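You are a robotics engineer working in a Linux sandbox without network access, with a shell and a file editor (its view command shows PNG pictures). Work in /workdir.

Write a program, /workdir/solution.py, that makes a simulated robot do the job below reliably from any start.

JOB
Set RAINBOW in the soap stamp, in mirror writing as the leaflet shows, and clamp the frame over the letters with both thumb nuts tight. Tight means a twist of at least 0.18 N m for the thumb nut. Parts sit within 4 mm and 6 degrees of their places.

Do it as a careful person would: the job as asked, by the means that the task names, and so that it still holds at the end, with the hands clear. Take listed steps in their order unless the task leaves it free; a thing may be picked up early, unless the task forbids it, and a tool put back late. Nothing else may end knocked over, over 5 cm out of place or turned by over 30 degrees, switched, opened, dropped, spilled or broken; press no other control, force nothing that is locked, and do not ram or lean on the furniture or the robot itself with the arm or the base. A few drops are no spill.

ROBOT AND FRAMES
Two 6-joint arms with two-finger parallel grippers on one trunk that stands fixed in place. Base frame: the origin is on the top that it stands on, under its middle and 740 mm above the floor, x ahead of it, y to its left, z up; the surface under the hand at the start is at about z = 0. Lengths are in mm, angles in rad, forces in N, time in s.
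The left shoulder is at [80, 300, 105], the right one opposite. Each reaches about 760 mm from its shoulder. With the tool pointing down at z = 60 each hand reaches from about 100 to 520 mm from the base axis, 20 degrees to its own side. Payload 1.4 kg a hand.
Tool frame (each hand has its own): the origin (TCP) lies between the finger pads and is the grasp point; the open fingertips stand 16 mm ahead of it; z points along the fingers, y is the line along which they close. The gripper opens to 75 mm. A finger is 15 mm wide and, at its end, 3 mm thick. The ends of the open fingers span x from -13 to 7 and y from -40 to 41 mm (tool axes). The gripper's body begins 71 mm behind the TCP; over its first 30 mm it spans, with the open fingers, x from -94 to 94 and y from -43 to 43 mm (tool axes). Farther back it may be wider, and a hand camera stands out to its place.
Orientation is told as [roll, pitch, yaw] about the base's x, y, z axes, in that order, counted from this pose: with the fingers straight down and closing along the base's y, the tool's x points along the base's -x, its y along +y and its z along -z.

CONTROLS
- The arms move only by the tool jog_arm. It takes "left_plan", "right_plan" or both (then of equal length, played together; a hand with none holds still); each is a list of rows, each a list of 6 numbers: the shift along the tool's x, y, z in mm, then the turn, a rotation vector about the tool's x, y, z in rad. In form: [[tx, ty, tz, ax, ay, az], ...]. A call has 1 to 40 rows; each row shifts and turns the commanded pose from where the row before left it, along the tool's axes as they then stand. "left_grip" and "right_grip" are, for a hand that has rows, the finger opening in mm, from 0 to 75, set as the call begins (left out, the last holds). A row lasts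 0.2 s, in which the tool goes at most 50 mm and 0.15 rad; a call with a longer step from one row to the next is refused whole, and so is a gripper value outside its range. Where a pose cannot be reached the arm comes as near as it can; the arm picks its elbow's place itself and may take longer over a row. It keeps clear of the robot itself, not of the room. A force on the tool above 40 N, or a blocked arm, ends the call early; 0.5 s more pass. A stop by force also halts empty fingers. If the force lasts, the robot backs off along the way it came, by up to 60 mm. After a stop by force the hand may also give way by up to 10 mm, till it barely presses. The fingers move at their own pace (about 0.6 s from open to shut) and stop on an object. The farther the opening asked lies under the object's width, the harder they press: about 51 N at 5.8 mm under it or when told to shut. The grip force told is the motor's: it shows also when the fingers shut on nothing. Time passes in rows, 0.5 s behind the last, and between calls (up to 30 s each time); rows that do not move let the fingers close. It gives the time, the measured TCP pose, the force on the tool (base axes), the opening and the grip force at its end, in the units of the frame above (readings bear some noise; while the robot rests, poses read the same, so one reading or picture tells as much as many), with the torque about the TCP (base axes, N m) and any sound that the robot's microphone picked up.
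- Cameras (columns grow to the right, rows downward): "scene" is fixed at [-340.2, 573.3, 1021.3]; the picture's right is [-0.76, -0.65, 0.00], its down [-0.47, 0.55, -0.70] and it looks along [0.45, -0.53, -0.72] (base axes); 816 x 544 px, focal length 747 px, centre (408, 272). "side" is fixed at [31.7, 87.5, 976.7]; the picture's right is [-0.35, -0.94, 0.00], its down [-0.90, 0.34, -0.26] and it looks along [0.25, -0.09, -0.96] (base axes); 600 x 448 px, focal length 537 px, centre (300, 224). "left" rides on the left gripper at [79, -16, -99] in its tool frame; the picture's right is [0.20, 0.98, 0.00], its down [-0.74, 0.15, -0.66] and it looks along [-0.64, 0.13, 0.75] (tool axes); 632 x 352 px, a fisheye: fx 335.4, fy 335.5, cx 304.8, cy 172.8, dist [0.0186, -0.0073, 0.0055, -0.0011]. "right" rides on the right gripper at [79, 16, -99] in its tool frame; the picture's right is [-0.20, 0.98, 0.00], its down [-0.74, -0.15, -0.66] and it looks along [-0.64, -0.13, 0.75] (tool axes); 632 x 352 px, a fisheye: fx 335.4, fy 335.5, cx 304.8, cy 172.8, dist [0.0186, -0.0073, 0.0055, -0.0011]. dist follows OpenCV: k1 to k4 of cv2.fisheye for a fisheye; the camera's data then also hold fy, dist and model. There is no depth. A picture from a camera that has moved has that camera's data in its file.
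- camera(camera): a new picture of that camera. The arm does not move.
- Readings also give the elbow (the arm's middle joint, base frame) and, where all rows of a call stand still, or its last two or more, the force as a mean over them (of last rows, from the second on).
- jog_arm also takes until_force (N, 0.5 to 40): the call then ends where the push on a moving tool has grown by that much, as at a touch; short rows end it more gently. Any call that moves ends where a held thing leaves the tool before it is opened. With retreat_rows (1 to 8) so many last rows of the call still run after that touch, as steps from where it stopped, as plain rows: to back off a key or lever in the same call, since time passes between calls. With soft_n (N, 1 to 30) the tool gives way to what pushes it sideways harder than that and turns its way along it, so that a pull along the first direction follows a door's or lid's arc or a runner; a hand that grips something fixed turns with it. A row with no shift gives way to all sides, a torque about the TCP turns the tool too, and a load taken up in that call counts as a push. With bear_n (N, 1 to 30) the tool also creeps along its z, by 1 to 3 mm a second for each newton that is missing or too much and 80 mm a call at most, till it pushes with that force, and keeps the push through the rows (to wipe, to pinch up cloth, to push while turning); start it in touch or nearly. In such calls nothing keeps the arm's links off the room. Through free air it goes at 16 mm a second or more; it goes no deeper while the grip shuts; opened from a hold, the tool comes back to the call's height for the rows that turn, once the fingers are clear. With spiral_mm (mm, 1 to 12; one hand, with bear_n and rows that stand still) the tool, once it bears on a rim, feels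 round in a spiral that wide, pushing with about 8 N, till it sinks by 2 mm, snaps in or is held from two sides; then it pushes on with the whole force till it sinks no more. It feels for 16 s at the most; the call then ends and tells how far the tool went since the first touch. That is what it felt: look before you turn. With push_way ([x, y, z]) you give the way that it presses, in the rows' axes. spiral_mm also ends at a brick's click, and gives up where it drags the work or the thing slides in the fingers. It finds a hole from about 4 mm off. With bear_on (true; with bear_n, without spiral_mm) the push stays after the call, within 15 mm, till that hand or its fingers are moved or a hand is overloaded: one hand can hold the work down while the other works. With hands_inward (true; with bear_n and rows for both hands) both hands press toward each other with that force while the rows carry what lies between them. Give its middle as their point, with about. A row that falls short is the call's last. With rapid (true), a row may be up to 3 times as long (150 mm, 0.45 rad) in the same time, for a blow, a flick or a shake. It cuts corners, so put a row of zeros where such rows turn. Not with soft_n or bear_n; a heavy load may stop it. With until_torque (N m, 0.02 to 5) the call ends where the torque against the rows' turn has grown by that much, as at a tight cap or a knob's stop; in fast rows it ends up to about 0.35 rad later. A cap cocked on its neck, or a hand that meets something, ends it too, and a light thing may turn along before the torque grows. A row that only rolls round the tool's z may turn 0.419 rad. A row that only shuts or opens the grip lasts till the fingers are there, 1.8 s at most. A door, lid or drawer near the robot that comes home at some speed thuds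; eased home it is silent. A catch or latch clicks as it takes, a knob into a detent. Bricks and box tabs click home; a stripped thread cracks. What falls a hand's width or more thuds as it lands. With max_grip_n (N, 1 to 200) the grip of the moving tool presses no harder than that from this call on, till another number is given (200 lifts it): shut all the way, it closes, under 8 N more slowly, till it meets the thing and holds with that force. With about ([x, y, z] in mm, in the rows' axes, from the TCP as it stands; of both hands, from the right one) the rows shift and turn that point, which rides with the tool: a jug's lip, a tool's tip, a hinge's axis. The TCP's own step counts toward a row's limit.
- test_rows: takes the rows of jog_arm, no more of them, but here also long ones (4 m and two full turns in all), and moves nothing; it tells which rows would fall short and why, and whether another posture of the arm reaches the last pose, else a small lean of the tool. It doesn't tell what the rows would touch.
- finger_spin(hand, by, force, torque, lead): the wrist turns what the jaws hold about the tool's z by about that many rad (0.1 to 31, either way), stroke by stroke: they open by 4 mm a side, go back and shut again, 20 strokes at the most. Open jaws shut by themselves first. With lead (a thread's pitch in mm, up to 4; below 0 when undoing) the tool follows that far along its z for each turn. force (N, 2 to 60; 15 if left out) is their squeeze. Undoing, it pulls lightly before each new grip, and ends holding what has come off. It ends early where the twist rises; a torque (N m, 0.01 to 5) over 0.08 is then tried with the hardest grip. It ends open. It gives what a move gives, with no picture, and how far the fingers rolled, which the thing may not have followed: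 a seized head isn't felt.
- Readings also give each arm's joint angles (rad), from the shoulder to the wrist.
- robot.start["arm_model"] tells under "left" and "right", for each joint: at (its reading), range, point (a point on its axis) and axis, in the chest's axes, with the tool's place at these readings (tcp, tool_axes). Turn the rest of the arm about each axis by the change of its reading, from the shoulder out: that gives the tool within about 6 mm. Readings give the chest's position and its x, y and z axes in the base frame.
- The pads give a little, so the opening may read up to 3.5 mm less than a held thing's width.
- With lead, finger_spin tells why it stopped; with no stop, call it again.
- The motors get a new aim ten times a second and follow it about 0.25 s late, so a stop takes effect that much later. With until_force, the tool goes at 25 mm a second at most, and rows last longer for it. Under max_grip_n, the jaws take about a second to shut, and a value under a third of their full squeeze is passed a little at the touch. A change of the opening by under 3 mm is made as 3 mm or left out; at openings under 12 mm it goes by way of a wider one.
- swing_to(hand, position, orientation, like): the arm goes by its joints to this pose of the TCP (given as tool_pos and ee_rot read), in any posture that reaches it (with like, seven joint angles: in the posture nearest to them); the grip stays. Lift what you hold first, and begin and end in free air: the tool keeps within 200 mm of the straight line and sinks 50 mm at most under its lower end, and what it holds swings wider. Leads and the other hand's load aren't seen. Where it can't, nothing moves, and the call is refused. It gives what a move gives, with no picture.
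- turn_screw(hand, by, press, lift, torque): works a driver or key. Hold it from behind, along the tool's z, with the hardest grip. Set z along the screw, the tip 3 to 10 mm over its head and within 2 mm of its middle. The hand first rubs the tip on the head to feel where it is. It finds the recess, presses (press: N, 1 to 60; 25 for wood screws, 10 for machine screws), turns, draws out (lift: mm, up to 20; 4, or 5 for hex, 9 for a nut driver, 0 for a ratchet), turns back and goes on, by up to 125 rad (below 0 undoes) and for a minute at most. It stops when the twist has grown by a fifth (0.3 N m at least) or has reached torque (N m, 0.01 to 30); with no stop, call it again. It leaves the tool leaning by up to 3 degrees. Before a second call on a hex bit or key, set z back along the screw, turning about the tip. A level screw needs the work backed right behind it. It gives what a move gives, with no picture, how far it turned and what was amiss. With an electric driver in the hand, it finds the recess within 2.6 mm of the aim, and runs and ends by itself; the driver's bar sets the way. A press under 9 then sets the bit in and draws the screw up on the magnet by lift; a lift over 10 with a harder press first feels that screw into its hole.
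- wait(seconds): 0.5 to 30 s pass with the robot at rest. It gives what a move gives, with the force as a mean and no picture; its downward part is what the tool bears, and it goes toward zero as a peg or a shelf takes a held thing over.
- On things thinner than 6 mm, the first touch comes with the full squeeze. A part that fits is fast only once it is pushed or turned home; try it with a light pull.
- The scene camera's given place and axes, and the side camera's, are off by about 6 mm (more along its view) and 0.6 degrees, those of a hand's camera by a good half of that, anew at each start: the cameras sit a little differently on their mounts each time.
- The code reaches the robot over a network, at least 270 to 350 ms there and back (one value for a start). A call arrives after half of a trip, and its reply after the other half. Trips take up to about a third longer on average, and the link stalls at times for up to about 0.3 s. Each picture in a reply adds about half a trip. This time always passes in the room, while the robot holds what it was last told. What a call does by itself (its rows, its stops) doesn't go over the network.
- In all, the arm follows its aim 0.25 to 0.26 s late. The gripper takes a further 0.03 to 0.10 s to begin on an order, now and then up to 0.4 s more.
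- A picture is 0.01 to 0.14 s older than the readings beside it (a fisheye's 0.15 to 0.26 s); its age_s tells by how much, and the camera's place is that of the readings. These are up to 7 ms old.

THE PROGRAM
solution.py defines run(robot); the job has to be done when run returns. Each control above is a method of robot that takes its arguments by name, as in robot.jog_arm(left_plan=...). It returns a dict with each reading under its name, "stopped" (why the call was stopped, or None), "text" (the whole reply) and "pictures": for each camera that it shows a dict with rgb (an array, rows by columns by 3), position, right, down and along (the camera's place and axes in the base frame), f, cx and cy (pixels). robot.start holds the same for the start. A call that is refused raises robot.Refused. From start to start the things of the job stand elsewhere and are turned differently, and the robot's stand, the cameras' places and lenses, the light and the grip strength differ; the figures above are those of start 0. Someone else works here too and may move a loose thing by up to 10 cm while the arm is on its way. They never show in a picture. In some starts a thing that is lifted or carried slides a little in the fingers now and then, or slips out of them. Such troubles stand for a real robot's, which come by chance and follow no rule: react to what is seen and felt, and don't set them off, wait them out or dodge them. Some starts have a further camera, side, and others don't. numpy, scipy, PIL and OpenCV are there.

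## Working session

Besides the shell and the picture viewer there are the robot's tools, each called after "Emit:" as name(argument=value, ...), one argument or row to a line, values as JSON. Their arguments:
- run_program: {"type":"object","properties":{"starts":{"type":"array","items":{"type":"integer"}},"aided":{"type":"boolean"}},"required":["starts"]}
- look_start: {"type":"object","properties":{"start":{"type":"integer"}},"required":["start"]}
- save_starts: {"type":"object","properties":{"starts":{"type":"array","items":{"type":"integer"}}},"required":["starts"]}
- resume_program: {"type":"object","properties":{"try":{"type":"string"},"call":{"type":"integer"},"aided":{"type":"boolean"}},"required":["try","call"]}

Start 0 reads:
time_s: 0.0
left_tool_pos: [399.2, 292.3, 115.1]
left_ee_rot: [-0.023, 0.0, 0.007]
left_contact_force: [0.7, -0.2, -0.1]
left_ft_torque: [-0.06, -0.04, -0.03]
left_opening: 74.9
left_grasp_force: 0.0
left_joint angles: [0.009, 0.435, 0.0, 1.335, 1.372, 1.548, 0.017]
left_elbow: [190.9, 299.1, 345.1]
right_tool_pos: [399.2, -291.5, 121.9]
right_ee_rot: [0.021, 0.01, -0.009]
right_contact_force: [0.1, 0.4, 0.1]
right_ft_torque: [0.01, -0.02, -0.01]
right_opening: 74.9
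right_grasp_force: 0.1
right_joint angles: [0.012, 0.447, 0.0, 1.29, 1.414, 1.55, 0.021]
right_elbow: [194.0, -298.0, 343.0]
chest position: [0.0, 0.1, 105.1]
chest axes: [[1.0, 0.0, 0.0], [0.0, 1.0, 0.0], [0.0, 0.0, 1.0]]
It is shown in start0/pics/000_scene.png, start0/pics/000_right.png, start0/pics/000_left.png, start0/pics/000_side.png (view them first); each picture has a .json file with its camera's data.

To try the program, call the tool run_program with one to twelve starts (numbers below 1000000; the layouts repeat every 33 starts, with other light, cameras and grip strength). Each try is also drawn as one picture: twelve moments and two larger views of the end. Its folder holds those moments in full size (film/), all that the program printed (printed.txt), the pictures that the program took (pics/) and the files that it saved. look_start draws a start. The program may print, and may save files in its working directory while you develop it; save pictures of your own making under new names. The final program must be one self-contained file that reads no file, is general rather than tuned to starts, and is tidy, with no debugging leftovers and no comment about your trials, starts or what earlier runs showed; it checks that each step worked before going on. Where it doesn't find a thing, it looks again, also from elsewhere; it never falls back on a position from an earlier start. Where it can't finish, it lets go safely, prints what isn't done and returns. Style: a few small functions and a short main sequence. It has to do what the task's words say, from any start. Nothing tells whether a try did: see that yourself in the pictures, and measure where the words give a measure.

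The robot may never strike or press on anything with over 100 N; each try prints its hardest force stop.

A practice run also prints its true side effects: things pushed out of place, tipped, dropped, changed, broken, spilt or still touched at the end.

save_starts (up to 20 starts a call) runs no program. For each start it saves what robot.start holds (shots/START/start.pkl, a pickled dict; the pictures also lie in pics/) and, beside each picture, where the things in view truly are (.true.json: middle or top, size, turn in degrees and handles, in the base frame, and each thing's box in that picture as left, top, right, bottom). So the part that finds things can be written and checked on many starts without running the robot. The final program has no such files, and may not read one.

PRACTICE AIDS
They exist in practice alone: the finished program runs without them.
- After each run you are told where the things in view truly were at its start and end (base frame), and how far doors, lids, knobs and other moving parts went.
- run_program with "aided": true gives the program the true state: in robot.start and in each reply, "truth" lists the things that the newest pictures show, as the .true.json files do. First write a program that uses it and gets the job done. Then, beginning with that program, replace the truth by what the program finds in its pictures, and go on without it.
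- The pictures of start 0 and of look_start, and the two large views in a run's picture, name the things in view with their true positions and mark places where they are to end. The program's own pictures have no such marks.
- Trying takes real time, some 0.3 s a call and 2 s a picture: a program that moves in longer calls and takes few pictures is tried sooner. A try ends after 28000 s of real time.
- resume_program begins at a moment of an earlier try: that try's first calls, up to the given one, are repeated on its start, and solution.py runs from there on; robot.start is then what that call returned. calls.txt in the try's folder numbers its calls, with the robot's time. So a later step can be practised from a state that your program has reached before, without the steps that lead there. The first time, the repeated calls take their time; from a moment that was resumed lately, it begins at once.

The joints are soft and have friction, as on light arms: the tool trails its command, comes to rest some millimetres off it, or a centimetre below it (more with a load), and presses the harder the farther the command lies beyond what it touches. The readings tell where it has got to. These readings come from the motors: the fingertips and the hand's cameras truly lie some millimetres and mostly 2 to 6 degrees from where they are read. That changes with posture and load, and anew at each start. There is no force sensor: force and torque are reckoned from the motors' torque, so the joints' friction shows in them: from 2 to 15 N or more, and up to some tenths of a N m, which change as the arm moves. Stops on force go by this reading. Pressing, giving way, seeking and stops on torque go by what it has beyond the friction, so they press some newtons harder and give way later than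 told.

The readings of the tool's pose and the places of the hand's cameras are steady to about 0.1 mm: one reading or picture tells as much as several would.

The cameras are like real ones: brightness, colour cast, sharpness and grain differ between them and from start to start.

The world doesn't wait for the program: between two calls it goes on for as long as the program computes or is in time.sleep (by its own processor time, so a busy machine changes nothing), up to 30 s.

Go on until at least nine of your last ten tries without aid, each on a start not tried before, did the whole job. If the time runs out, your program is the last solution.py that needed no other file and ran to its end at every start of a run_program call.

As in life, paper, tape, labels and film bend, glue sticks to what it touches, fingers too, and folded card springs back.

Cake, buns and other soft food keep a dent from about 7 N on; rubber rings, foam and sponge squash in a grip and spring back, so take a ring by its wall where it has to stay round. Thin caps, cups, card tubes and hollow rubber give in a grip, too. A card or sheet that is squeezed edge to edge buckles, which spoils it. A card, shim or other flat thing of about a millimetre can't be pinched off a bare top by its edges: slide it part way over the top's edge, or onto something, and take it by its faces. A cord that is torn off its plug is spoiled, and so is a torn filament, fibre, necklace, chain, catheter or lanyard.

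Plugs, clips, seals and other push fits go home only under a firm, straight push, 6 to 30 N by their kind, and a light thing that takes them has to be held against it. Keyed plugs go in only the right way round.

```bash
cd /workdir; ls -laR . | head -60; for f in start0/pics/*.json; do echo $f; cat $f; echo; done; nproc; free -g; python3 -c "import cv2, scipy, numpy; print(cv2.__version__, scipy.__version__, numpy.__version__)"; pip list 2>/dev/null
```

```text
.:
total 16
drwxr-xr-x  4 agent agent 4096 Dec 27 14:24 .
drwxr-xr-x 22 root  root  4096 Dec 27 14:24 ..
drwxr-xr-x  2 agent agent 4096 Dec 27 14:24 pics
drwxr-xr-x  3 agent agent 4096 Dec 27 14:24 start0

./pics:
total 8
drwxr-xr-x 2 agent agent 4096 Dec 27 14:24 .
drwxr-xr-x 4 agent agent 4096 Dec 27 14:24 ..

./start0:
total 12
drwxr-xr-x 3 agent agent 4096 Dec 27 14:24 .
drwxr-xr-x 4 agent agent 4096 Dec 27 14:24 ..
drwxr-xr-x 2 agent agent 4096 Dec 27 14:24 pics

./start0/pics:
total 1652
drwxr-xr-x 2 agent agent   4096 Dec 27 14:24 .
drwxr-xr-x 3 agent agent   4096 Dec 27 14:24 ..
-rw-r--r-- 1 agent agent    270 Jan  1  1970 000_left.json
-rw-r--r-- 1 agent agent 215399 Jan  1  1970 000_left.png
-rw-r--r-- 1 agent agent    271 Jan  1  1970 000_right.json
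-rw-r--r-- 1 agent agent 350704 Jan  1  1970 000_right.png
-rw-r--r-- 1 agent agent    197 Jan  1  1970 000_scene.json
-rw-r--r-- 1 agent agent 651821 Jan  1  1970 000_scene.png
-rw-r--r-- 1 agent agent    193 Jan  1  1970 000_side.json
-rw-r--r-- 1 agent agent 439184 Jan  1  1970 000_side.png
start0/pics/000_left.json
{"position": [320.9, 277.5, 214.9], "right": [-0.2096, 0.9775, -0.024], "down": [0.737, 0.174, 0.6531], "along": [0.6426, 0.1192, -0.7569], "f": 335.4, "cx": 304.8, "cy": 172.8, "fy": 335.5, "dist": [0.0186, -0.0073, 0.0055, -0.0011], "model": "fisheye", "age_s": 0.202}
start0/pics/000_right.json
{"position": [322.1, -276.2, 222.4], "right": [0.212, 0.9771, 0.017], "down": [0.7439, -0.1725, 0.6456], "along": [0.6338, -0.1242, -0.7635], "f": 335.4, "cx": 304.8, "cy": 172.8, "fy": 335.5, "dist": [0.0186, -0.0073, 0.0055, -0.0011], "model": "fisheye", "age_s": 0.16}
start0/pics/000_scene.json
{"position": [-340.2, 573.3, 1021.3], "right": [-0.7597, -0.6503, 0.0], "down": [-0.4667, 0.5452, -0.6964], "along": [0.4528, -0.529, -0.7177], "f": 747.3, "cx": 408.0, "cy": 272.0, "age_s": 0.052}
start0/pics/000_side.json
{"position": [31.7, 87.5, 976.7], "right": [-0.3535, -0.9354, 0.0], "down": [-0.902, 0.3409, -0.2649], "along": [0.2478, -0.0936, -0.9643], "f": 537.2, "cx": 300.0, "cy": 224.0, "age_s": 0.046}
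2
               total        used        free      shared  buff/cache   available
Mem:               3           0           3           0           0           3
Swap:              0           0           0
4.12.0 1.16.1 2.3.5
```

View /workdir/start0/pics/000_scene.png

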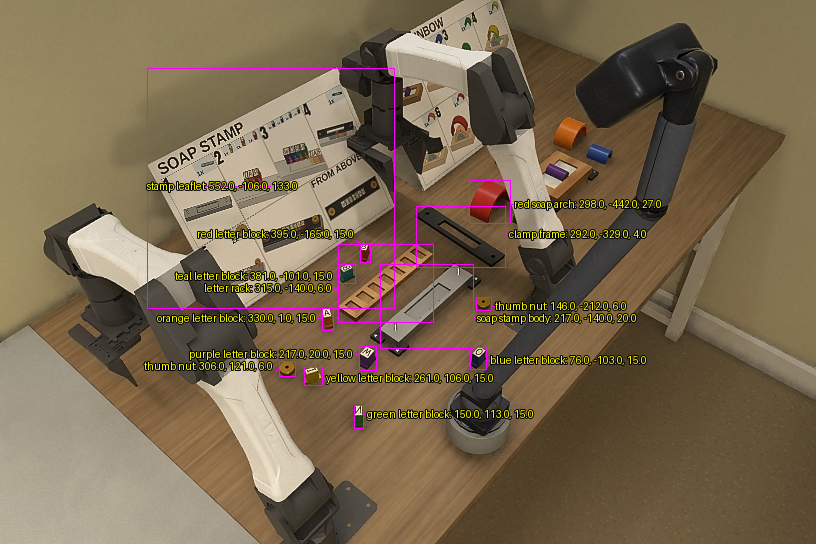

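View /workdir/start0/pics/000_side.png

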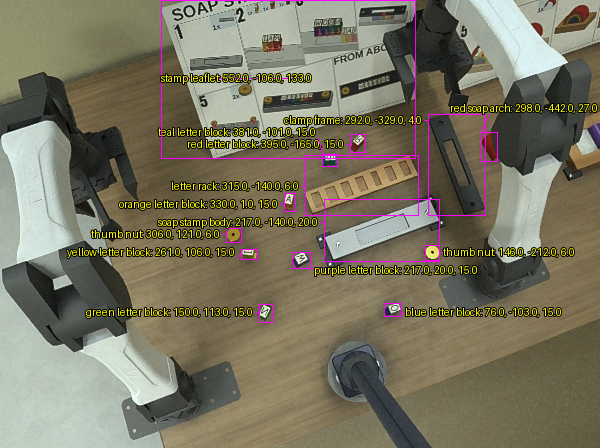

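View /workdir/start0/pics/000_left.png

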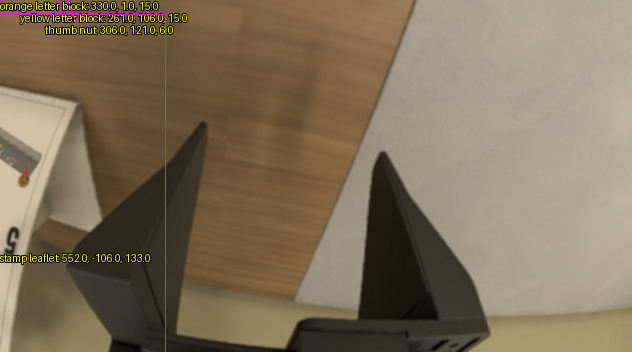

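View /workdir/start0/pics/000_right.png

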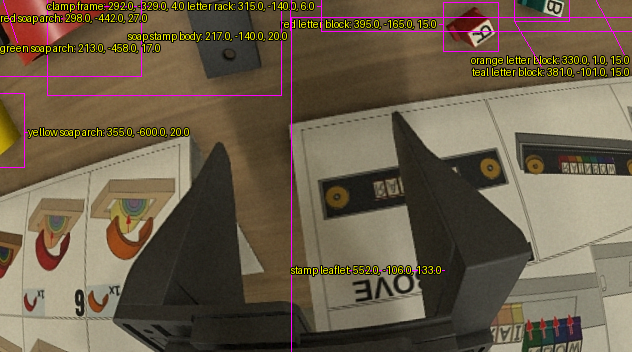

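Emit:
save_starts(
  starts=[0,1,2,3,4,5,6,7,8,9,10,11,12,13,14,15,16,17,18,19],
)

```text
shots/0: start.pkl, pics/000_scene.true.json, pics/000_right.true.json, pics/000_left.true.json, pics/000_side.true.json
shots/1: start.pkl, pics/000_scene.true.json, pics/000_right.true.json, pics/000_left.true.json, pics/000_side.true.json
shots/2: start.pkl, pics/000_scene.true.json, pics/000_right.true.json, pics/000_left.true.json, pics/000_side.true.json
shots/3: start.pkl, pics/000_scene.true.json, pics/000_right.true.json, pics/000_left.true.json, pics/000_side.true.json
shots/4: start.pkl, pics/000_scene.true.json, pics/000_right.true.json, pics/000_left.true.json, pics/000_side.true.json
shots/5: start.pkl, pics/000_scene.true.json, pics/000_right.true.json, pics/000_left.true.json, pics/000_side.true.json
shots/6: start.pkl, pics/000_scene.true.json, pics/000_right.true.json, pics/000_left.true.json, pics/000_side.true.json
shots/7: start.pkl, pics/000_scene.true.json, pics/000_right.true.json, pics/000_left.true.json, pics/000_side.true.json
shots/8: start.pkl, pics/000_scene.true.json, pics/000_right.true.json, pics/000_left.true.json, pics/000_side.true.json
shots/9: start.pkl, pics/000_scene.true.json, pics/000_right.true.json, pics/000_left.true.json, pics/000_side.true.json
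shots/10: start.pkl, pics/000_scene.true.json, pics/000_right.true.json, pics/000_left.true.json, pics/000_side.true.json
shots/11: start.pkl, pics/000_scene.true.json, pics/000_right.true.json, pics/000_left.true.json, pics/000_side.true.json
shots/12: start.pkl, pics/000_scene.true.json, pics/000_right.true.json, pics/000_left.true.json, pics/000_side.true.json
shots/13: start.pkl, pics/000_scene.true.json, pics/000_right.true.json, pics/000_left.true.json, pics/000_side.true.json
shots/14: start.pkl, pics/000_scene.true.json, pics/000_right.true.json, pics/000_left.true.json, pics/000_side.true.json
shots/15: start.pkl, pics/000_scene.true.json, pics/000_right.true.json, pics/000_left.true.json, pics/000_side.true.json
shots/16: start.pkl, pics/000_scene.true.json, pics/000_right.true.json, pics/000_left.true.json, pics/000_side.true.json
shots/17: start.pkl, pics/000_scene.true.json, pics/000_right.true.json, pics/000_left.true.json, pics/000_side.true.json
shots/18: start.pkl, pics/000_scene.true.json, pics/000_right.true.json, pics/000_left.true.json, pics/000_side.true.json
shots/19: start.pkl, pics/000_scene.true.json, pics/000_right.true.json, pics/000_left.true.json, pics/000_side.true.json
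```

Emit:
save_starts(
  starts=[20,21,22,23,24,25,26,27,28,29,30,31,32,33,34,35,36,37,38,39],
)

```text
shots/20: start.pkl, pics/000_scene.true.json, pics/000_right.true.json, pics/000_left.true.json, pics/000_side.true.json
shots/21: start.pkl, pics/000_scene.true.json, pics/000_right.true.json, pics/000_left.true.json, pics/000_side.true.json
shots/22: start.pkl, pics/000_scene.true.json, pics/000_right.true.json, pics/000_left.true.json, pics/000_side.true.json
shots/23: start.pkl, pics/000_scene.true.json, pics/000_right.true.json, pics/000_left.true.json, pics/000_side.true.json
shots/24: start.pkl, pics/000_scene.true.json, pics/000_right.true.json, pics/000_left.true.json, pics/000_side.true.json
shots/25: start.pkl, pics/000_scene.true.json, pics/000_right.true.json, pics/000_left.true.json, pics/000_side.true.json
shots/26: start.pkl, pics/000_scene.true.json, pics/000_right.true.json, pics/000_left.true.json, pics/000_side.true.json
shots/27: start.pkl, pics/000_scene.true.json, pics/000_right.true.json, pics/000_left.true.json, pics/000_side.true.json
shots/28: start.pkl, pics/000_scene.true.json, pics/000_right.true.json, pics/000_left.true.json, pics/000_side.true.json
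shots/29: start.pkl, pics/000_scene.true.json, pics/000_right.true.json, pics/000_left.true.json, pics/000_side.true.json
shots/30: start.pkl, pics/000_scene.true.json, pics/000_right.true.json, pics/000_left.true.json, pics/000_side.true.json
shots/31: start.pkl, pics/000_scene.true.json, pics/000_right.true.json, pics/000_left.true.json, pics/000_side.true.json
shots/32: start.pkl, pics/000_scene.true.json, pics/000_right.true.json, pics/000_left.true.json, pics/000_side.true.json
shots/33: start.pkl, pics/000_scene.true.json, pics/000_right.true.json, pics/000_left.true.json, pics/000_side.true.json
shots/34: start.pkl, pics/000_scene.true.json, pics/000_right.true.json, pics/000_left.true.json, pics/000_side.true.json
shots/35: start.pkl, pics/000_scene.true.json, pics/000_right.true.json, pics/000_left.true.json, pics/000_side.true.json
shots/36: start.pkl, pics/000_scene.true.json, pics/000_right.true.json, pics/000_left.true.json, pics/000_side.true.json
shots/37: start.pkl, pics/000_scene.true.json, pics/000_right.true.json, pics/000_left.true.json, pics/000_side.true.json
shots/38: start.pkl, pics/000_scene.true.json, pics/000_right.true.json, pics/000_left.true.json, pics/000_side.true.json
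shots/39: start.pkl, pics/000_scene.true.json, pics/000_right.true.json, pics/000_left.true.json, pics/000_side.true.json
```

```bash
cd /workdir; ls -R shots/0; cat shots/0/pics/000_scene.true.json; python3 -c "
import pickle
s=pickle.load(open('shots/0/start.pkl','rb'))
for k,v in s.items():
    if k=='pictures':
        for c,p in v.items(): print(c,{a:(b if a!='rgb' else b.shape) for a,b in p.items()})
    else: print(k,':',v)
"
```

```text
shots/0:
pics
start.pkl

shots/0/pics:
000_left.json
000_left.png
000_left.true.json
000_right.json
000_right.png
000_right.true.json
000_scene.json
000_scene.png
000_scene.true.json
000_side.json
000_side.png
000_side.true.json
{"time_s": 0.0, "things": [{"name": "red letter block", "centre": [395.0, -165.0, 15.0], "size": [13.0, 28.0, 29.0], "yaw": 26.0, "tilt": 0, "foot_top_z": [0.0, 29.0], "box": [360, 243, 370, 262]}, {"name": "orange letter block", "centre": [330.0, 1.0, 15.0], "size": [14.0, 28.0, 29.0], "yaw": -125.0, "tilt": 0, "foot_top_z": [0.0, 29.0], "box": [322, 308, 333, 330]}, {"name": "yellow letter block", "centre": [261.0, 106.0, 15.0], "size": [10.0, 28.0, 29.0], "yaw": 154.0, "tilt": 0, "foot_top_z": [0.0, 29.0], "box": [304, 367, 322, 385]}, {"name": "green letter block", "centre": [150.0, 113.0, 15.0], "size": [14.0, 28.0, 29.0], "yaw": -136.0, "tilt": 0, "foot_top_z": [0.0, 29.0], "box": [354, 405, 363, 428]}, {"name": "teal letter block", "centre": [381.0, -101.0, 15.0], "size": [13.0, 28.0, 29.0], "yaw": 165.0, "tilt": 0, "foot_top_z": [0.0, 29.0], "box": [339, 264, 355, 283]}, {"name": "blue letter block", "centre": [76.0, -103.0, 15.0], "size": [14.0, 28.0, 29.0], "yaw": 0.0, "tilt": 0, "foot_top_z": [0.0, 29.0], "box": [470, 347, 486, 369]}, {"name": "purple letter block", "centre": [217.0, 20.0, 15.0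], "size": [17.0, 28.0, 29.0], "yaw": 8.0, "tilt": 0, "foot_top_z": [0.0, 29.0], "box": [359, 346, 376, 370]}, {"name": "clamp frame", "centre": [292.0, -329.0, 4.0], "size": [204.0, 40.0, 8.0], "yaw": -5.0, "tilt": 0, "foot_top_z": [0.0, 8.0], "box": [416, 206, 505, 267]}, {"name": "thumb nut", "centre": [306.0, 121.0, 6.0], "size": [26.0, 25.0, 12.0], "yaw": 64.0, "tilt": 0, "foot_top_z": [0.0, 12.0], "box": [279, 361, 295, 376]}, {"name": "thumb nut", "centre": [146.0, -212.0, 6.0], "size": [26.0, 25.0, 12.0], "yaw": 5.0, "tilt": 0, "foot_top_z": [0.0, 12.0], "box": [476, 297, 491, 310]}, {"name": "red soap arch", "centre": [298.0, -442.0, 27.0], "size": [92.0, 45.0, 54.0], "yaw": -86.0, "tilt": 0, "foot_top_z": [0.0, 54.0], "box": [469, 180, 510, 223]}, {"name": "letter rack", "centre": [315.0, -140.0, 6.0], "size": [216.0, 44.0, 12.0], "yaw": -90.0, "tilt": 0, "foot_top_z": [0.0, 12.0], "box": [338, 244, 433, 322]}, {"name": "stamp leaflet", "centre": [552.0, -106.0, 133.0], "size": [420.0, 193.0, 265.0], "yaw": -93.0, "tilt": 0, "foot_top_z": [0.0, 265.0], "box": [147, 68, 394, 308]}, {"name": "soap stamp body", "centre": [217.0, -140.0, 20.0], "size": [210.0, 44.0, 40.0], "yaw": -90.0, "tilt": 0, "foot_top_z": [0.0, 40.0], "box": [380, 264, 473, 348]}, {"name": "green soap arch", "centre": [213.0, -458.0, 17.0], "size": [50.0, 45.0, 33.0], "yaw": -94.0, "tilt": 0, "foot_top_z": [0.0, 33.0]}, {"name": "yellow soap arch", "centre": [355.0, -600.0, 20.0], "size": [64.0, 45.0, 40.0], "yaw": -93.0, "tilt": 0, "foot_top_z": [0.0, 40.0]}]}stopped : None
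text : time_s: 0.0
left_tool_pos: [399.2, 292.3, 115.1]
left_ee_rot: [-0.023, 0.0, 0.007]
left_contact_force: [0.7, -0.2, -0.1]
left_ft_torque: [-0.06, -0.04, -0.03]
left_opening: 74.9
left_grasp_force: 0.0
left_joint angles: [0.009, 0.435, 0.0, 1.335, 1.372, 1.548, 0.017]
left_elbow: [190.9, 299.1, 345.1]
right_tool_pos: [399.2, -291.5, 121.9]
right_ee_rot: [0.021, 0.01, -0.009]
right_contact_force: [0.1, 0.4, 0.1]
right_ft_torque: [0.01, -0.02, -0.01]
right_opening: 74.9
right_grasp_force: 0.1
right_joint angles: [0.012, 0.447, 0.0, 1.29, 1.414, 1.55, 0.021]
right_elbow: [194.0, -298.0, 343.0]
chest position: [0.0, 0.1, 105.1]
chest axes: [[1.0, 0.0, 0.0], [0.0, 1.0, 0.0], [0.0, 0.0, 1.0]]
time_s : 0.0
left_tool_pos : [399.2, 292.3, 115.1]
left_ee_rot : [-0.023, 0.0, 0.007]
left_contact_force : [0.7, -0.2, -0.1]
left_ft_torque : [-0.06, -0.04, -0.03]
left_opening : 74.9
left_grasp_force : 0.0
left_joint angles : [0.009, 0.435, 0.0, 1.335, 1.372, 1.548, 0.017]
left_elbow : [190.9, 299.1, 345.1]
right_tool_pos : [399.2, -291.5, 121.9]
right_ee_rot : [0.021, 0.01, -0.009]
right_contact_force : [0.1, 0.4, 0.1]
right_ft_torque : [0.01, -0.02, -0.01]
right_opening : 74.9
right_grasp_force : 0.1
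right_joint angles : [0.012, 0.447, 0.0, 1.29, 1.414, 1.55, 0.021]
right_elbow : [194.0, -298.0, 343.0]
chest position : [0.0, 0.1, 105.1]
chest axes : [[1.0, 0.0, 0.0], [0.0, 1.0, 0.0], [0.0, 0.0, 1.0]]
scene {'position': array([-340.2,  573.3, 1021.3]), 'right': array([-0.7597, -0.6503,  0.    ]), 'down': array([-0.4667,  0.5452, -0.6964]), 'along': array([ 0.4528, -0.529 , -0.7177]), 'f': 747.3, 'cx': 408.0, 'cy': 272.0, 'age_s': 0.052, 'rgb': (544, 816, 3)}
right {'position': array([ 322.1, -276.2,  222.4]), 'right': array([0.212 , 0.9771, 0.017 ]), 'down': array([ 0.7439, -0.1725,  0.6456]), 'along': array([ 0.6338, -0.1242, -0.7635]), 'f': 335.4, 'cx': 304.8, 'cy': 172.8, 'fy': 335.5, 'dist': array([ 0.0186, -0.0073,  0.0055, -0.0011]), 'model': 'fisheye', 'age_s': 0.16, 'rgb': (352, 632, 3)}
left {'position': array([320.9, 277.5, 214.9]), 'right': array([-0.2096,  0.9775, -0.024 ]), 'down': array([0.737 , 0.174 , 0.6531]), 'along': array([ 0.6426,  0.1192, -0.7569]), 'f': 335.4, 'cx': 304.8, 'cy': 172.8, 'fy': 335.5, 'dist': array([ 0.0186, -0.0073,  0.0055, -0.0011]), 'model': 'fisheye', 'age_s': 0.202, 'rgb': (352, 632, 3)}
side {'position': array([ 31.7,  87.5, 976.7]), 'right': array([-0.3535, -0.9354,  0.    ]), 'down': array([-0.902 ,  0.3409, -0.2649]), 'along': array([ 0.2478, -0.0936, -0.9643]), 'f': 537.2, 'cx': 300.0, 'cy': 224.0, 'age_s': 0.046, 'rgb': (448, 600, 3)}
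arm_model : {'left': {'at': [0.0096, 0.43406, 0.0, 1.33448, 1.372, 1.54776, 0.01676], 'range': [[-2.58309, 3.01942], [-1.53589, 2.05949], [0.0, 0.0], [0.03491, 3.05433], [-1.53589, 1.53589], [0.03491, 3.10669], [-2.05949, 2.05949]], 'point': [[60.0, 300.0, -40.9], [80.0, 299.8, 0.0], [80.0, 299.8, 0.0], [191.0, 298.7, 239.6], [443.0, 296.3, 250.3], [482.6, 296.0, 176.3], [443.1, 295.5, 141.0]], 'axis': [[0.0, 0.0, -1.0], [0.0096, 1.0, 0.0], [0.0, 0.0, 0.0], [0.0096, 1.0, 0.0], [0.0096, 1.0, 0.0], [1.0, -0.0096, 0.0011], [-0.0009, 0.023, 0.9997]], 'slides': [False, False, False, False, False, False, False], 'tcp': [399.2, 292.2, 10.0], 'tool_axes': [[-1.0, -0.0072, -0.0007], [-0.0072, 0.9997, -0.023], [0.0009, -0.023, -0.9997]]}, 'right': {'at': [0.01187, 0.44733, 0.0, 1.29015, 1.41441, 1.5495, 0.02042], 'range': [[-2.58309, 3.01942], [-1.53589, 2.05949], [0.0, 0.0], [0.03491, 3.05433], [-1.53589, 1.53589], [0.03491, 3.10669], [-2.05949, 2.05949]], 'point': [[60.0, -300.0, -40.9], [80.0, -299.7, 0.0], [80.0, -299.7, 0.0], [194.2, -298.4, 238.1], [445.7, -295.4, 256.5], [484.5, -294.9, 182.1], [444.6, -294.7, 147.3]], 'axis': [[0.0, 0.0, 1.0], [-0.0119, 0.9999, 0.0], [0.0, 0.0, 0.0], [-0.0119, 0.9999, 0.0], [-0.0119, 0.9999, 0.0], [-0.9999, -0.0119, 0.0104], [-0.0107, 0.0212, -0.9997]], 'slides': [False, False, False, False, False, False, False], 'tcp': [399.2, -291.5, 16.8], 'tool_axes': [[-0.9999, 0.0086, 0.0108], [0.0088, 0.9997, 0.0211], [-0.0107, 0.0212, -0.9997]]}}
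```

```bash
cd /workdir; mkdir -p w; cat > w/crop.py <<'E'
import sys,cv2
# crop.py in out x0 y0 x1 y1 scale
im=cv2.imread(sys.argv[1]); x0,y0,x1,y1=map(int,sys.argv[3:7]); s=float(sys.argv[7])
cv2.imwrite(sys.argv[2],cv2.resize(im[y0:y1,x0:x1],None,fx=s,fy=s,interpolation=cv2.INTER_CUBIC))
E
python3 w/crop.py shots/0/pics/000_scene.png w/a.png 140 60 520 440 3.5; python3 w/crop.py shots/0/pics/000_side.png w/b.png 150 0 510 340 3.5
python3 - <<'E'
import json,os
for s in range(40):
    T={}
    import glob
    for f in glob.glob(f'shots/{s}/pics/*.true.json'):
        for t in json.load(open(f))['things']:
            T[(t['name'],tuple(t['centre']))]=t
    print(s, os.path.exists(f'shots/{s}/pics/000_side.png'))
    print('   ', '; '.join(f"{k[0].replace(' letter block','')} {int(t['centre'][0])},{int(t['centre'][1])},{int(t['centre'][2])} y{int(t['yaw'])}"+(f" T{t['tilt']}" if t['tilt'] else '') for k,t in sorted(T.items()) if 'arch' not in k[0]))
E
```

```text
0 True
    blue 76,-103,15 y0; clamp frame 292,-329,4 y-5; green 150,113,15 y-136; letter rack 315,-140,6 y-90; orange 330,1,15 y-125; purple 217,20,15 y8; red 395,-165,15 y26; soap stamp body 217,-140,20 y-90; stamp leaflet 552,-106,133 y-93; teal 381,-101,15 y165; thumb nut 146,-212,6 y5; thumb nut 306,121,6 y64; yellow 261,106,15 y154
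1 True
    blue 237,384,15 y-3; clamp frame 194,-91,4 y3; green 205,319,15 y69; orange 307,246,15 y163; purple 159,86,15 y-150; rainbow leaflet 529,-400,133 y-90; rainbow mould 240,-400,20 y-90; red 351,-116,15 y90; stamp leaflet 569,111,133 y-84; teal 376,-45,15 y10; thumb nut 128,168,6 y-87; thumb nut 415,158,6 y132; yellow 418,88,15 y-10
2 True
    blue 175,253,15 y110; clamp frame 244,-204,4 y-4; green 257,135,15 y-4; letter rack 265,-40,6 y-90; orange 304,-267,15 y179; purple 150,135,15 y-117; rainbow leaflet 479,-500,133 y-90; red 364,-42,15 y-80; soap stamp body 167,-40,20 y-90; stamp leaflet 508,-26,133 y-92; teal 342,-132,15 y92; thumb nut 25,99,6 y-125; thumb nut 94,-12,6 y-155; yellow 343,53,15 y-113
3 True
    blue 420,-68,15 y7; clamp frame 308,-208,4 y2; green 387,57,15 y-99; letter rack 315,-40,6 y-90; orange 176,139,15 y-89; purple 338,127,15 y51; rainbow leaflet 529,-500,133 y-90; rainbow mould 240,-500,20 y-90; red 367,-333,15 y3; teal 220,190,15 y-120; thumb nut 86,66,6 y24; thumb nut 147,32,6 y-16; yellow 157,-221,15 y131
4 True
    blue 204,-359,15 y133; clamp frame 231,-296,4 y5; green 204,5,15 y103; letter rack 315,-140,6 y-90; orange 116,128,15 y113; purple 336,87,15 y-54; red 378,-351,15 y62; soap stamp body 217,-140,20 y-90; stamp leaflet 532,-129,133 y-91; teal 396,-185,15 y-169; thumb nut 12,-77,6 y85; thumb nut 388,-87,6 y129; yellow 60,-112,15 y144
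5 True
    blue 269,-159,15 y-94; clamp frame 211,-92,4 y2; green 363,246,15 y127; orange 117,219,15 y-17; purple 385,144,15 y19; rainbow leaflet 529,-400,133 y-90; rainbow mould 240,-400,20 y-90; red 421,-98,15 y-47; stamp leaflet 575,83,133 y-91; teal 425,67,15 y-152; thumb nut 179,292,6 y-167; thumb nut 301,200,6 y-28; yellow 297,318,15 y-131
6 True
    blue 379,-232,15 y88; clamp frame 318,-299,4 y-2; green 382,-90,15 y80; letter rack 315,-90,6 y-90; orange 79,53,15 y-126; purple 366,113,15 y-134; rainbow leaflet 529,-550,133 y-90; red 314,-248,15 y-68; stamp leaflet 537,35,133 y-90; teal 385,33,15 y146; thumb nut 156,137,6 y15; thumb nut 387,-42,6 y58; yellow 207,122,15 y-120
7 True
    blue 276,120,15 y-108; clamp frame 244,-204,4 y-3; green 271,174,15 y107; letter rack 315,-40,6 y-90; orange 387,115,15 y38; purple 144,66,15 y-161; rainbow leaflet 529,-500,133 y-90; rainbow mould 240,-500,20 y-90; red 350,-160,7 y123 T90; teal 232,-290,15 y-86; thumb nut 72,88,6 y-35; thumb nut 143,146,6 y91; yellow 379,-99,15 y52
8 True
    blue 269,-111,15 y-156; clamp frame 228,-322,4 y5; green 114,93,15 y104; letter rack 322,-124,6 y-88; orange 223,103,15 y-94; purple 214,18,15 y-52; red 287,-229,15 y114; soap stamp body 217,-140,20 y-90; stamp leaflet 531,-155,133 y-94; teal 378,-178,15 y164; thumb nut 135,-47,6 y167; thumb nut 379,-76,6 y-5; yellow 116,-162,15 y87
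9 True
    blue 297,-14,15 y-82; clamp frame 258,-217,4 y-16; green 137,-18,15 y-32; orange 390,-2,15 y28; purple 167,213,15 y130; rainbow leaflet 529,-500,133 y-90; rainbow mould 240,-500,20 y-90; red 321,-270,18 y102 T18; stamp leaflet 523,33,133 y-92; teal 275,95,15 y-153; thumb nut 65,80,6 y-94; thumb nut 207,121,6 y-30; yellow 260,143,15 y-55
10 True
    blue 418,135,15 y-173; clamp frame 290,-212,4 y0; green 386,-108,15 y-72; letter rack 315,-40,6 y-90; orange 381,-264,15 y-123; purple 250,141,15 y-125; rainbow leaflet 529,-500,133 y-90; rainbow mould 240,-500,20 y-90; red 367,99,15 y170; teal 155,-110,15 y76; thumb nut 151,257,6 y-10; thumb nut 382,8,6 y-34; yellow 83,146,15 y173
11 True
    blue 116,217,15 y104; clamp frame 250,-105,4 y12; green 286,207,15 y27; orange 217,19,15 y33; purple 330,-130,9 y119 T90; rainbow leaflet 486,-398,133 y-91; rainbow mould 190,-400,20 y-90; red 328,45,15 y-128; stamp leaflet 497,111,133 y-95; teal 115,-164,15 y46; thumb nut 81,35,6 y48; thumb nut 321,252,6 y90; yellow 266,-105,10 y102 T67
12 True
    blue 294,105,15 y104; clamp frame 273,-275,4 y174; green 388,-27,15 y-72; letter rack 315,-90,6 y-90; orange 401,-174,15 y-46; purple 377,89,15 y-53; rainbow leaflet 529,-550,133 y-90; red 261,174,15 y157; stamp leaflet 563,-98,133 y-87; teal 403,-126,15 y-2; thumb nut 151,-177,6 y-13; thumb nut 253,60,6 y-157; yellow 240,106,15 y-111
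13 True
    blue 248,104,15 y6; clamp frame 298,-331,4 y14; green 363,-249,15 y-79; letter rack 315,-140,6 y-90; orange 161,127,15 y-3; purple 308,123,15 y42; red 365,-31,15 y39; soap stamp body 217,-140,20 y-90; stamp leaflet 506,-41,133 y-88; teal 44,-96,15 y-90; thumb nut 152,-61,6 y154; thumb nut 297,13,6 y119; yellow 283,-273,15 y-51
14 True
    blue 284,117,15 y179; clamp frame 290,-212,4 y0; green 109,66,15 y115; letter rack 315,-40,6 y-90; orange 428,6,15 y-9; purple 308,-263,15 y114; rainbow leaflet 529,-500,133 y-90; rainbow mould 240,-500,20 y-90; red 153,-46,15 y-34; teal 300,-176,15 y-7; thumb nut 124,-97,6 y4; thumb nut 187,184,6 y150; yellow 425,-79,15 y-93
15 True
    blue 126,-179,15 y-93; clamp frame 290,-212,4 y0; green 353,-276,15 y171; letter rack 315,-40,6 y-90; orange 393,-84,15 y108; purple 269,103,15 y118; rainbow leaflet 529,-500,133 y-90; rainbow mould 240,-500,20 y-90; red 154,74,15 y-67; teal 359,-148,15 y168; thumb nut 100,126,6 y-25; thumb nut 395,29,6 y-30; yellow 290,-163,15 y141
16 True
    blue 174,-94,15 y-167; clamp frame 165,-135,4 y-6; green 70,119,15 y156; orange 149,286,15 y74; purple 262,223,15 y-174; rainbow leaflet 529,-400,133 y-90; rainbow mould 240,-400,20 y-90; red 384,105,15 y168; stamp leaflet 532,130,133 y-85; teal 375,38,15 y161; thumb nut 64,178,6 y-90; thumb nut 325,254,6 y-118; yellow 317,-102,15 y-100
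17 True
    blue 234,245,15 y132; clamp frame 210,-199,4 y-1; green 399,214,15 y-106; orange 391,58,15 y87; purple 381,-85,15 y-44; rainbow leaflet 529,-450,133 y-90; rainbow mould 240,-450,20 y-90; red 380,138,15 y93; stamp leaflet 576,46,133 y-100; teal 87,-21,15 y-57; thumb nut 141,28,6 y-21; thumb nut 371,10,6 y9; yellow 293,178,15 y75
18 True
    blue 387,-27,15 y-59; clamp frame 265,-205,4 y8; green 90,-56,15 y-159; letter rack 315,-40,6 y-90; orange 357,-105,15 y2; purple 102,-171,15 y11; rainbow leaflet 529,-500,133 y-90; rainbow mould 240,-500,20 y-90; red 129,138,15 y2; teal 422,-127,15 y-122; thumb nut 264,219,6 y-88; thumb nut 395,32,6 y-127; yellow 264,133,15 y-116
19 True
    blue 159,259,15 y5; clamp frame 205,-141,4 y-176; green 163,-13,15 y177; orange 260,207,15 y-84; purple 343,243,15 y177; rainbow leaflet 532,-400,133 y-90; rainbow mould 240,-400,20 y-90; red 410,300,15 y29; stamp leaflet 553,76,133 y-89; teal 364,21,15 y-2; thumb nut 71,128,6 y91; thumb nut 152,121,6 y-57; yellow 384,-79,15 y168
20 True
    blue 311,84,15 y130; clamp frame 237,-337,4 y179; green 378,-221,15 y162; letter rack 315,-140,6 y-90; orange 257,74,15 y77; purple 250,135,15 y-180; red 425,-174,15 y77; soap stamp body 217,-140,20 y-90; stamp leaflet 570,-64,133 y-95; teal 171,7,15 y-110; thumb nut 113,-13,6 y86; thumb nut 420,-130,6 y-149; yellow 292,22,15 y160
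21 True
    blue 105,174,15 y-160; clamp frame 290,-212,4 y0; green 137,-216,15 y104; letter rack 319,27,6 y-87; orange 280,-108,15 y105; purple 275,65,15 y-151; rainbow leaflet 529,-500,133 y-90; rainbow mould 240,-500,20 y-90; red 377,-71,15 y-27; teal 370,-155,15 y-119; thumb nut 147,-11,6 y165; thumb nut 264,272,6 y-104; yellow 301,-158,15 y164
22 True
    blue 390,-249,15 y45; clamp frame 290,-312,4 y0; green 376,-164,15 y114; letter rack 315,-140,6 y-90; orange 139,-54,15 y64; purple 362,-382,15 y79; red 376,-68,15 y86; soap stamp body 217,-140,20 y-90; stamp leaflet 555,-33,133 y-96; teal 380,-123,15 y107; thumb nut 62,-99,6 y-129; thumb nut 277,20,6 y-37; yellow 368,7,15 y28
23 True
    blue 149,-314,15 y-159; clamp frame 271,-222,4 y-4; green 400,-73,15 y-118; letter rack 315,-40,6 y-90; orange 126,-148,15 y11; purple 269,-19,15 y3; rainbow leaflet 529,-500,133 y-90; rainbow mould 240,-500,20 y-90; red 301,153,15 y-53; teal 129,107,15 y-160; thumb nut 155,-15,6 y62; thumb nut 277,99,6 y-10; yellow 179,184,15 y64
24 True
    blue 268,205,15 y-176; clamp frame 238,-153,4 y-8; green 383,-49,15 y17; orange 141,290,15 y-131; purple 314,183,15 y92; rainbow leaflet 529,-450,133 y-90; rainbow mould 240,-450,20 y-90; red 107,28,15 y70; stamp leaflet 525,15,133 y-94; teal 141,-55,15 y128; thumb nut 85,147,6 y22; thumb nut 221,161,6 y-165; yellow 131,155,15 y-173
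25 True
    blue 354,-285,15 y-93; clamp frame 309,-215,4 y-7; green 97,105,15 y-123; letter rack 315,-40,6 y-90; orange 287,124,15 y-11; purple 358,167,15 y166; rainbow leaflet 529,-500,133 y-90; rainbow mould 240,-500,20 y-90; red 391,-104,15 y95; teal 162,107,15 y93; thumb nut 206,144,6 y7; thumb nut 384,55,6 y-149; yellow 317,179,15 y51
26 True
    blue 182,167,15 y-7; clamp frame 247,-153,4 y-2; green 295,215,15 y-101; orange 118,58,15 y-105; purple 223,-220,15 y-164; rainbow leaflet 529,-450,133 y-90; rainbow mould 240,-450,20 y-90; red 249,175,15 y97; stamp leaflet 562,75,133 y-81; teal 123,222,15 y136; thumb nut 368,51,6 y179; thumb nut 398,148,6 y27; yellow 220,218,15 y-8
27 True
    blue 407,35,15 y179; clamp frame 326,-84,4 y1; green 140,189,15 y52; orange 365,-190,15 y134; purple 240,222,15 y-35; rainbow leaflet 529,-400,133 y-90; rainbow mould 240,-400,20 y-90; red 332,203,15 y42; stamp leaflet 543,116,133 y-91; teal 241,-151,15 y-164; thumb nut 134,262,6 y159; thumb nut 330,283,6 y135; yellow 128,11,15 y47
28 True
    blue 126,346,15 y-28; clamp frame 400,39,4 y-91; green 107,71,15 y159; orange 284,430,15 y152; purple 250,327,15 y10; rainbow leaflet 529,-300,133 y-90; rainbow mould 240,-300,20 y-90; red 109,160,15 y-120; teal 167,188,15 y36; thumb nut 212,460,6 y78; thumb nut 374,201,6 y149; yellow 235,18,5 y-73 T90
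29 True
    blue 215,187,15 y-10; clamp frame 219,-225,4 y-9; green 366,173,15 y34; letter rack 265,-40,6 y-90; orange 89,58,15 y166; purple 352,-87,15 y-101; rainbow leaflet 479,-500,133 y-90; red 220,-114,15 y83; soap stamp body 167,-40,20 y-90; stamp leaflet 522,-21,133 y-88; teal 300,-155,15 y90; thumb nut 57,-82,6 y155; thumb nut 127,238,6 y-78; yellow 108,130,15 y-74
30 True
    blue 62,-127,15 y-104; clamp frame 235,-298,4 y-2; green 379,-220,15 y-57; letter rack 315,-140,6 y-90; orange 159,-99,15 y99; purple 359,-370,15 y-49; red 241,-360,15 y119; soap stamp body 217,-140,20 y-90; stamp leaflet 540,-109,133 y-96; teal 376,-3,15 y18; thumb nut 122,53,6 y-127; thumb nut 340,80,6 y-143; yellow 209,35,15 y158
31 True
    blue 385,-9,15 y86; clamp frame 313,-205,4 y-6; green 217,204,15 y-94; letter rack 315,-40,6 y-90; orange 386,-174,18 y155 T17; purple 157,156,15 y33; rainbow leaflet 529,-500,133 y-90; rainbow mould 240,-500,20 y-90; red 395,84,15 y79; teal 142,-166,15 y-36; thumb nut 289,233,6 y148; thumb nut 346,99,6 y107; yellow 232,123,15 y-42
32 True
    blue 167,-290,15 y-71; clamp frame 290,-212,4 y0; green 371,1,15 y78; letter rack 315,-40,6 y-90; orange 375,-167,15 y-125; purple 158,212,15 y63; rainbow leaflet 529,-500,133 y-90; rainbow mould 240,-500,20 y-90; red 151,-118,15 y-6; teal 385,-75,15 y-16; thumb nut 137,54,6 y-157; thumb nut 265,-155,6 y-180; yellow 379,72,15 y91
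33 True
    blue 76,-103,15 y0; clamp frame 292,-329,4 y-5; green 150,113,15 y-136; letter rack 315,-140,6 y-90; orange 330,1,15 y-125; purple 217,20,15 y8; red 395,-165,15 y26; soap stamp body 217,-140,20 y-90; stamp leaflet 552,-106,133 y-93; teal 381,-101,15 y165; thumb nut 146,-212,6 y5; thumb nut 306,121,6 y64; yellow 261,106,15 y154
34 True
    blue 237,384,15 y-3; clamp frame 194,-91,4 y3; green 205,319,15 y69; orange 307,246,15 y163; purple 159,86,15 y-150; rainbow leaflet 529,-400,133 y-90; rainbow mould 240,-400,20 y-90; red 351,-116,15 y90; stamp leaflet 569,111,133 y-84; teal 376,-45,15 y10; thumb nut 128,168,6 y-87; thumb nut 415,158,6 y132; yellow 418,88,15 y-10
35 True
    blue 175,253,15 y110; clamp frame 244,-204,4 y-4; green 257,135,15 y-4; letter rack 265,-40,6 y-90; orange 304,-267,15 y179; purple 150,135,15 y-117; rainbow leaflet 479,-500,133 y-90; red 364,-42,15 y-80; soap stamp body 167,-40,20 y-90; stamp leaflet 508,-26,133 y-92; teal 342,-132,15 y92; thumb nut 25,99,6 y-125; thumb nut 94,-12,6 y-155; yellow 343,53,15 y-113
36 True
    blue 420,-68,15 y7; clamp frame 308,-208,4 y2; green 387,57,15 y-99; letter rack 315,-40,6 y-90; orange 176,139,15 y-89; purple 338,127,15 y51; rainbow leaflet 529,-500,133 y-90; rainbow mould 240,-500,20 y-90; red 367,-333,15 y3; teal 220,190,15 y-120; thumb nut 86,66,6 y24; thumb nut 147,32,6 y-16; yellow 157,-221,15 y131
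37 True
    blue 204,-359,15 y133; clamp frame 231,-296,4 y5; green 204,5,15 y103; letter rack 315,-140,6 y-90; orange 116,128,15 y113; purple 336,87,15 y-54; red 378,-351,15 y62; soap stamp body 217,-140,20 y-90; stamp leaflet 532,-129,133 y-91; teal 396,-185,15 y-169; thumb nut 12,-77,6 y85; thumb nut 388,-87,6 y129; yellow 60,-112,15 y144
38 True
    blue 269,-159,15 y-94; clamp frame 211,-92,4 y2; green 363,246,15 y127; orange 117,219,15 y-17; purple 385,144,15 y19; rainbow leaflet 529,-400,133 y-90; rainbow mould 240,-400,20 y-90; red 421,-98,15 y-47; stamp leaflet 575,83,133 y-91; teal 425,67,15 y-152; thumb nut 179,292,6 y-167; thumb nut 301,200,6 y-28; yellow 297,318,15 y-131
39 True
    blue 379,-232,15 y88; clamp frame 318,-299,4 y-2; green 382,-90,15 y80; letter rack 315,-90,6 y-90; orange 79,53,15 y-126; purple 366,113,15 y-134; rainbow leaflet 529,-550,133 y-90; red 314,-248,15 y-68; stamp leaflet 537,35,133 y-90; teal 385,33,15 y146; thumb nut 156,137,6 y15; thumb nut 387,-42,6 y58; yellow 207,122,15 y-120
```

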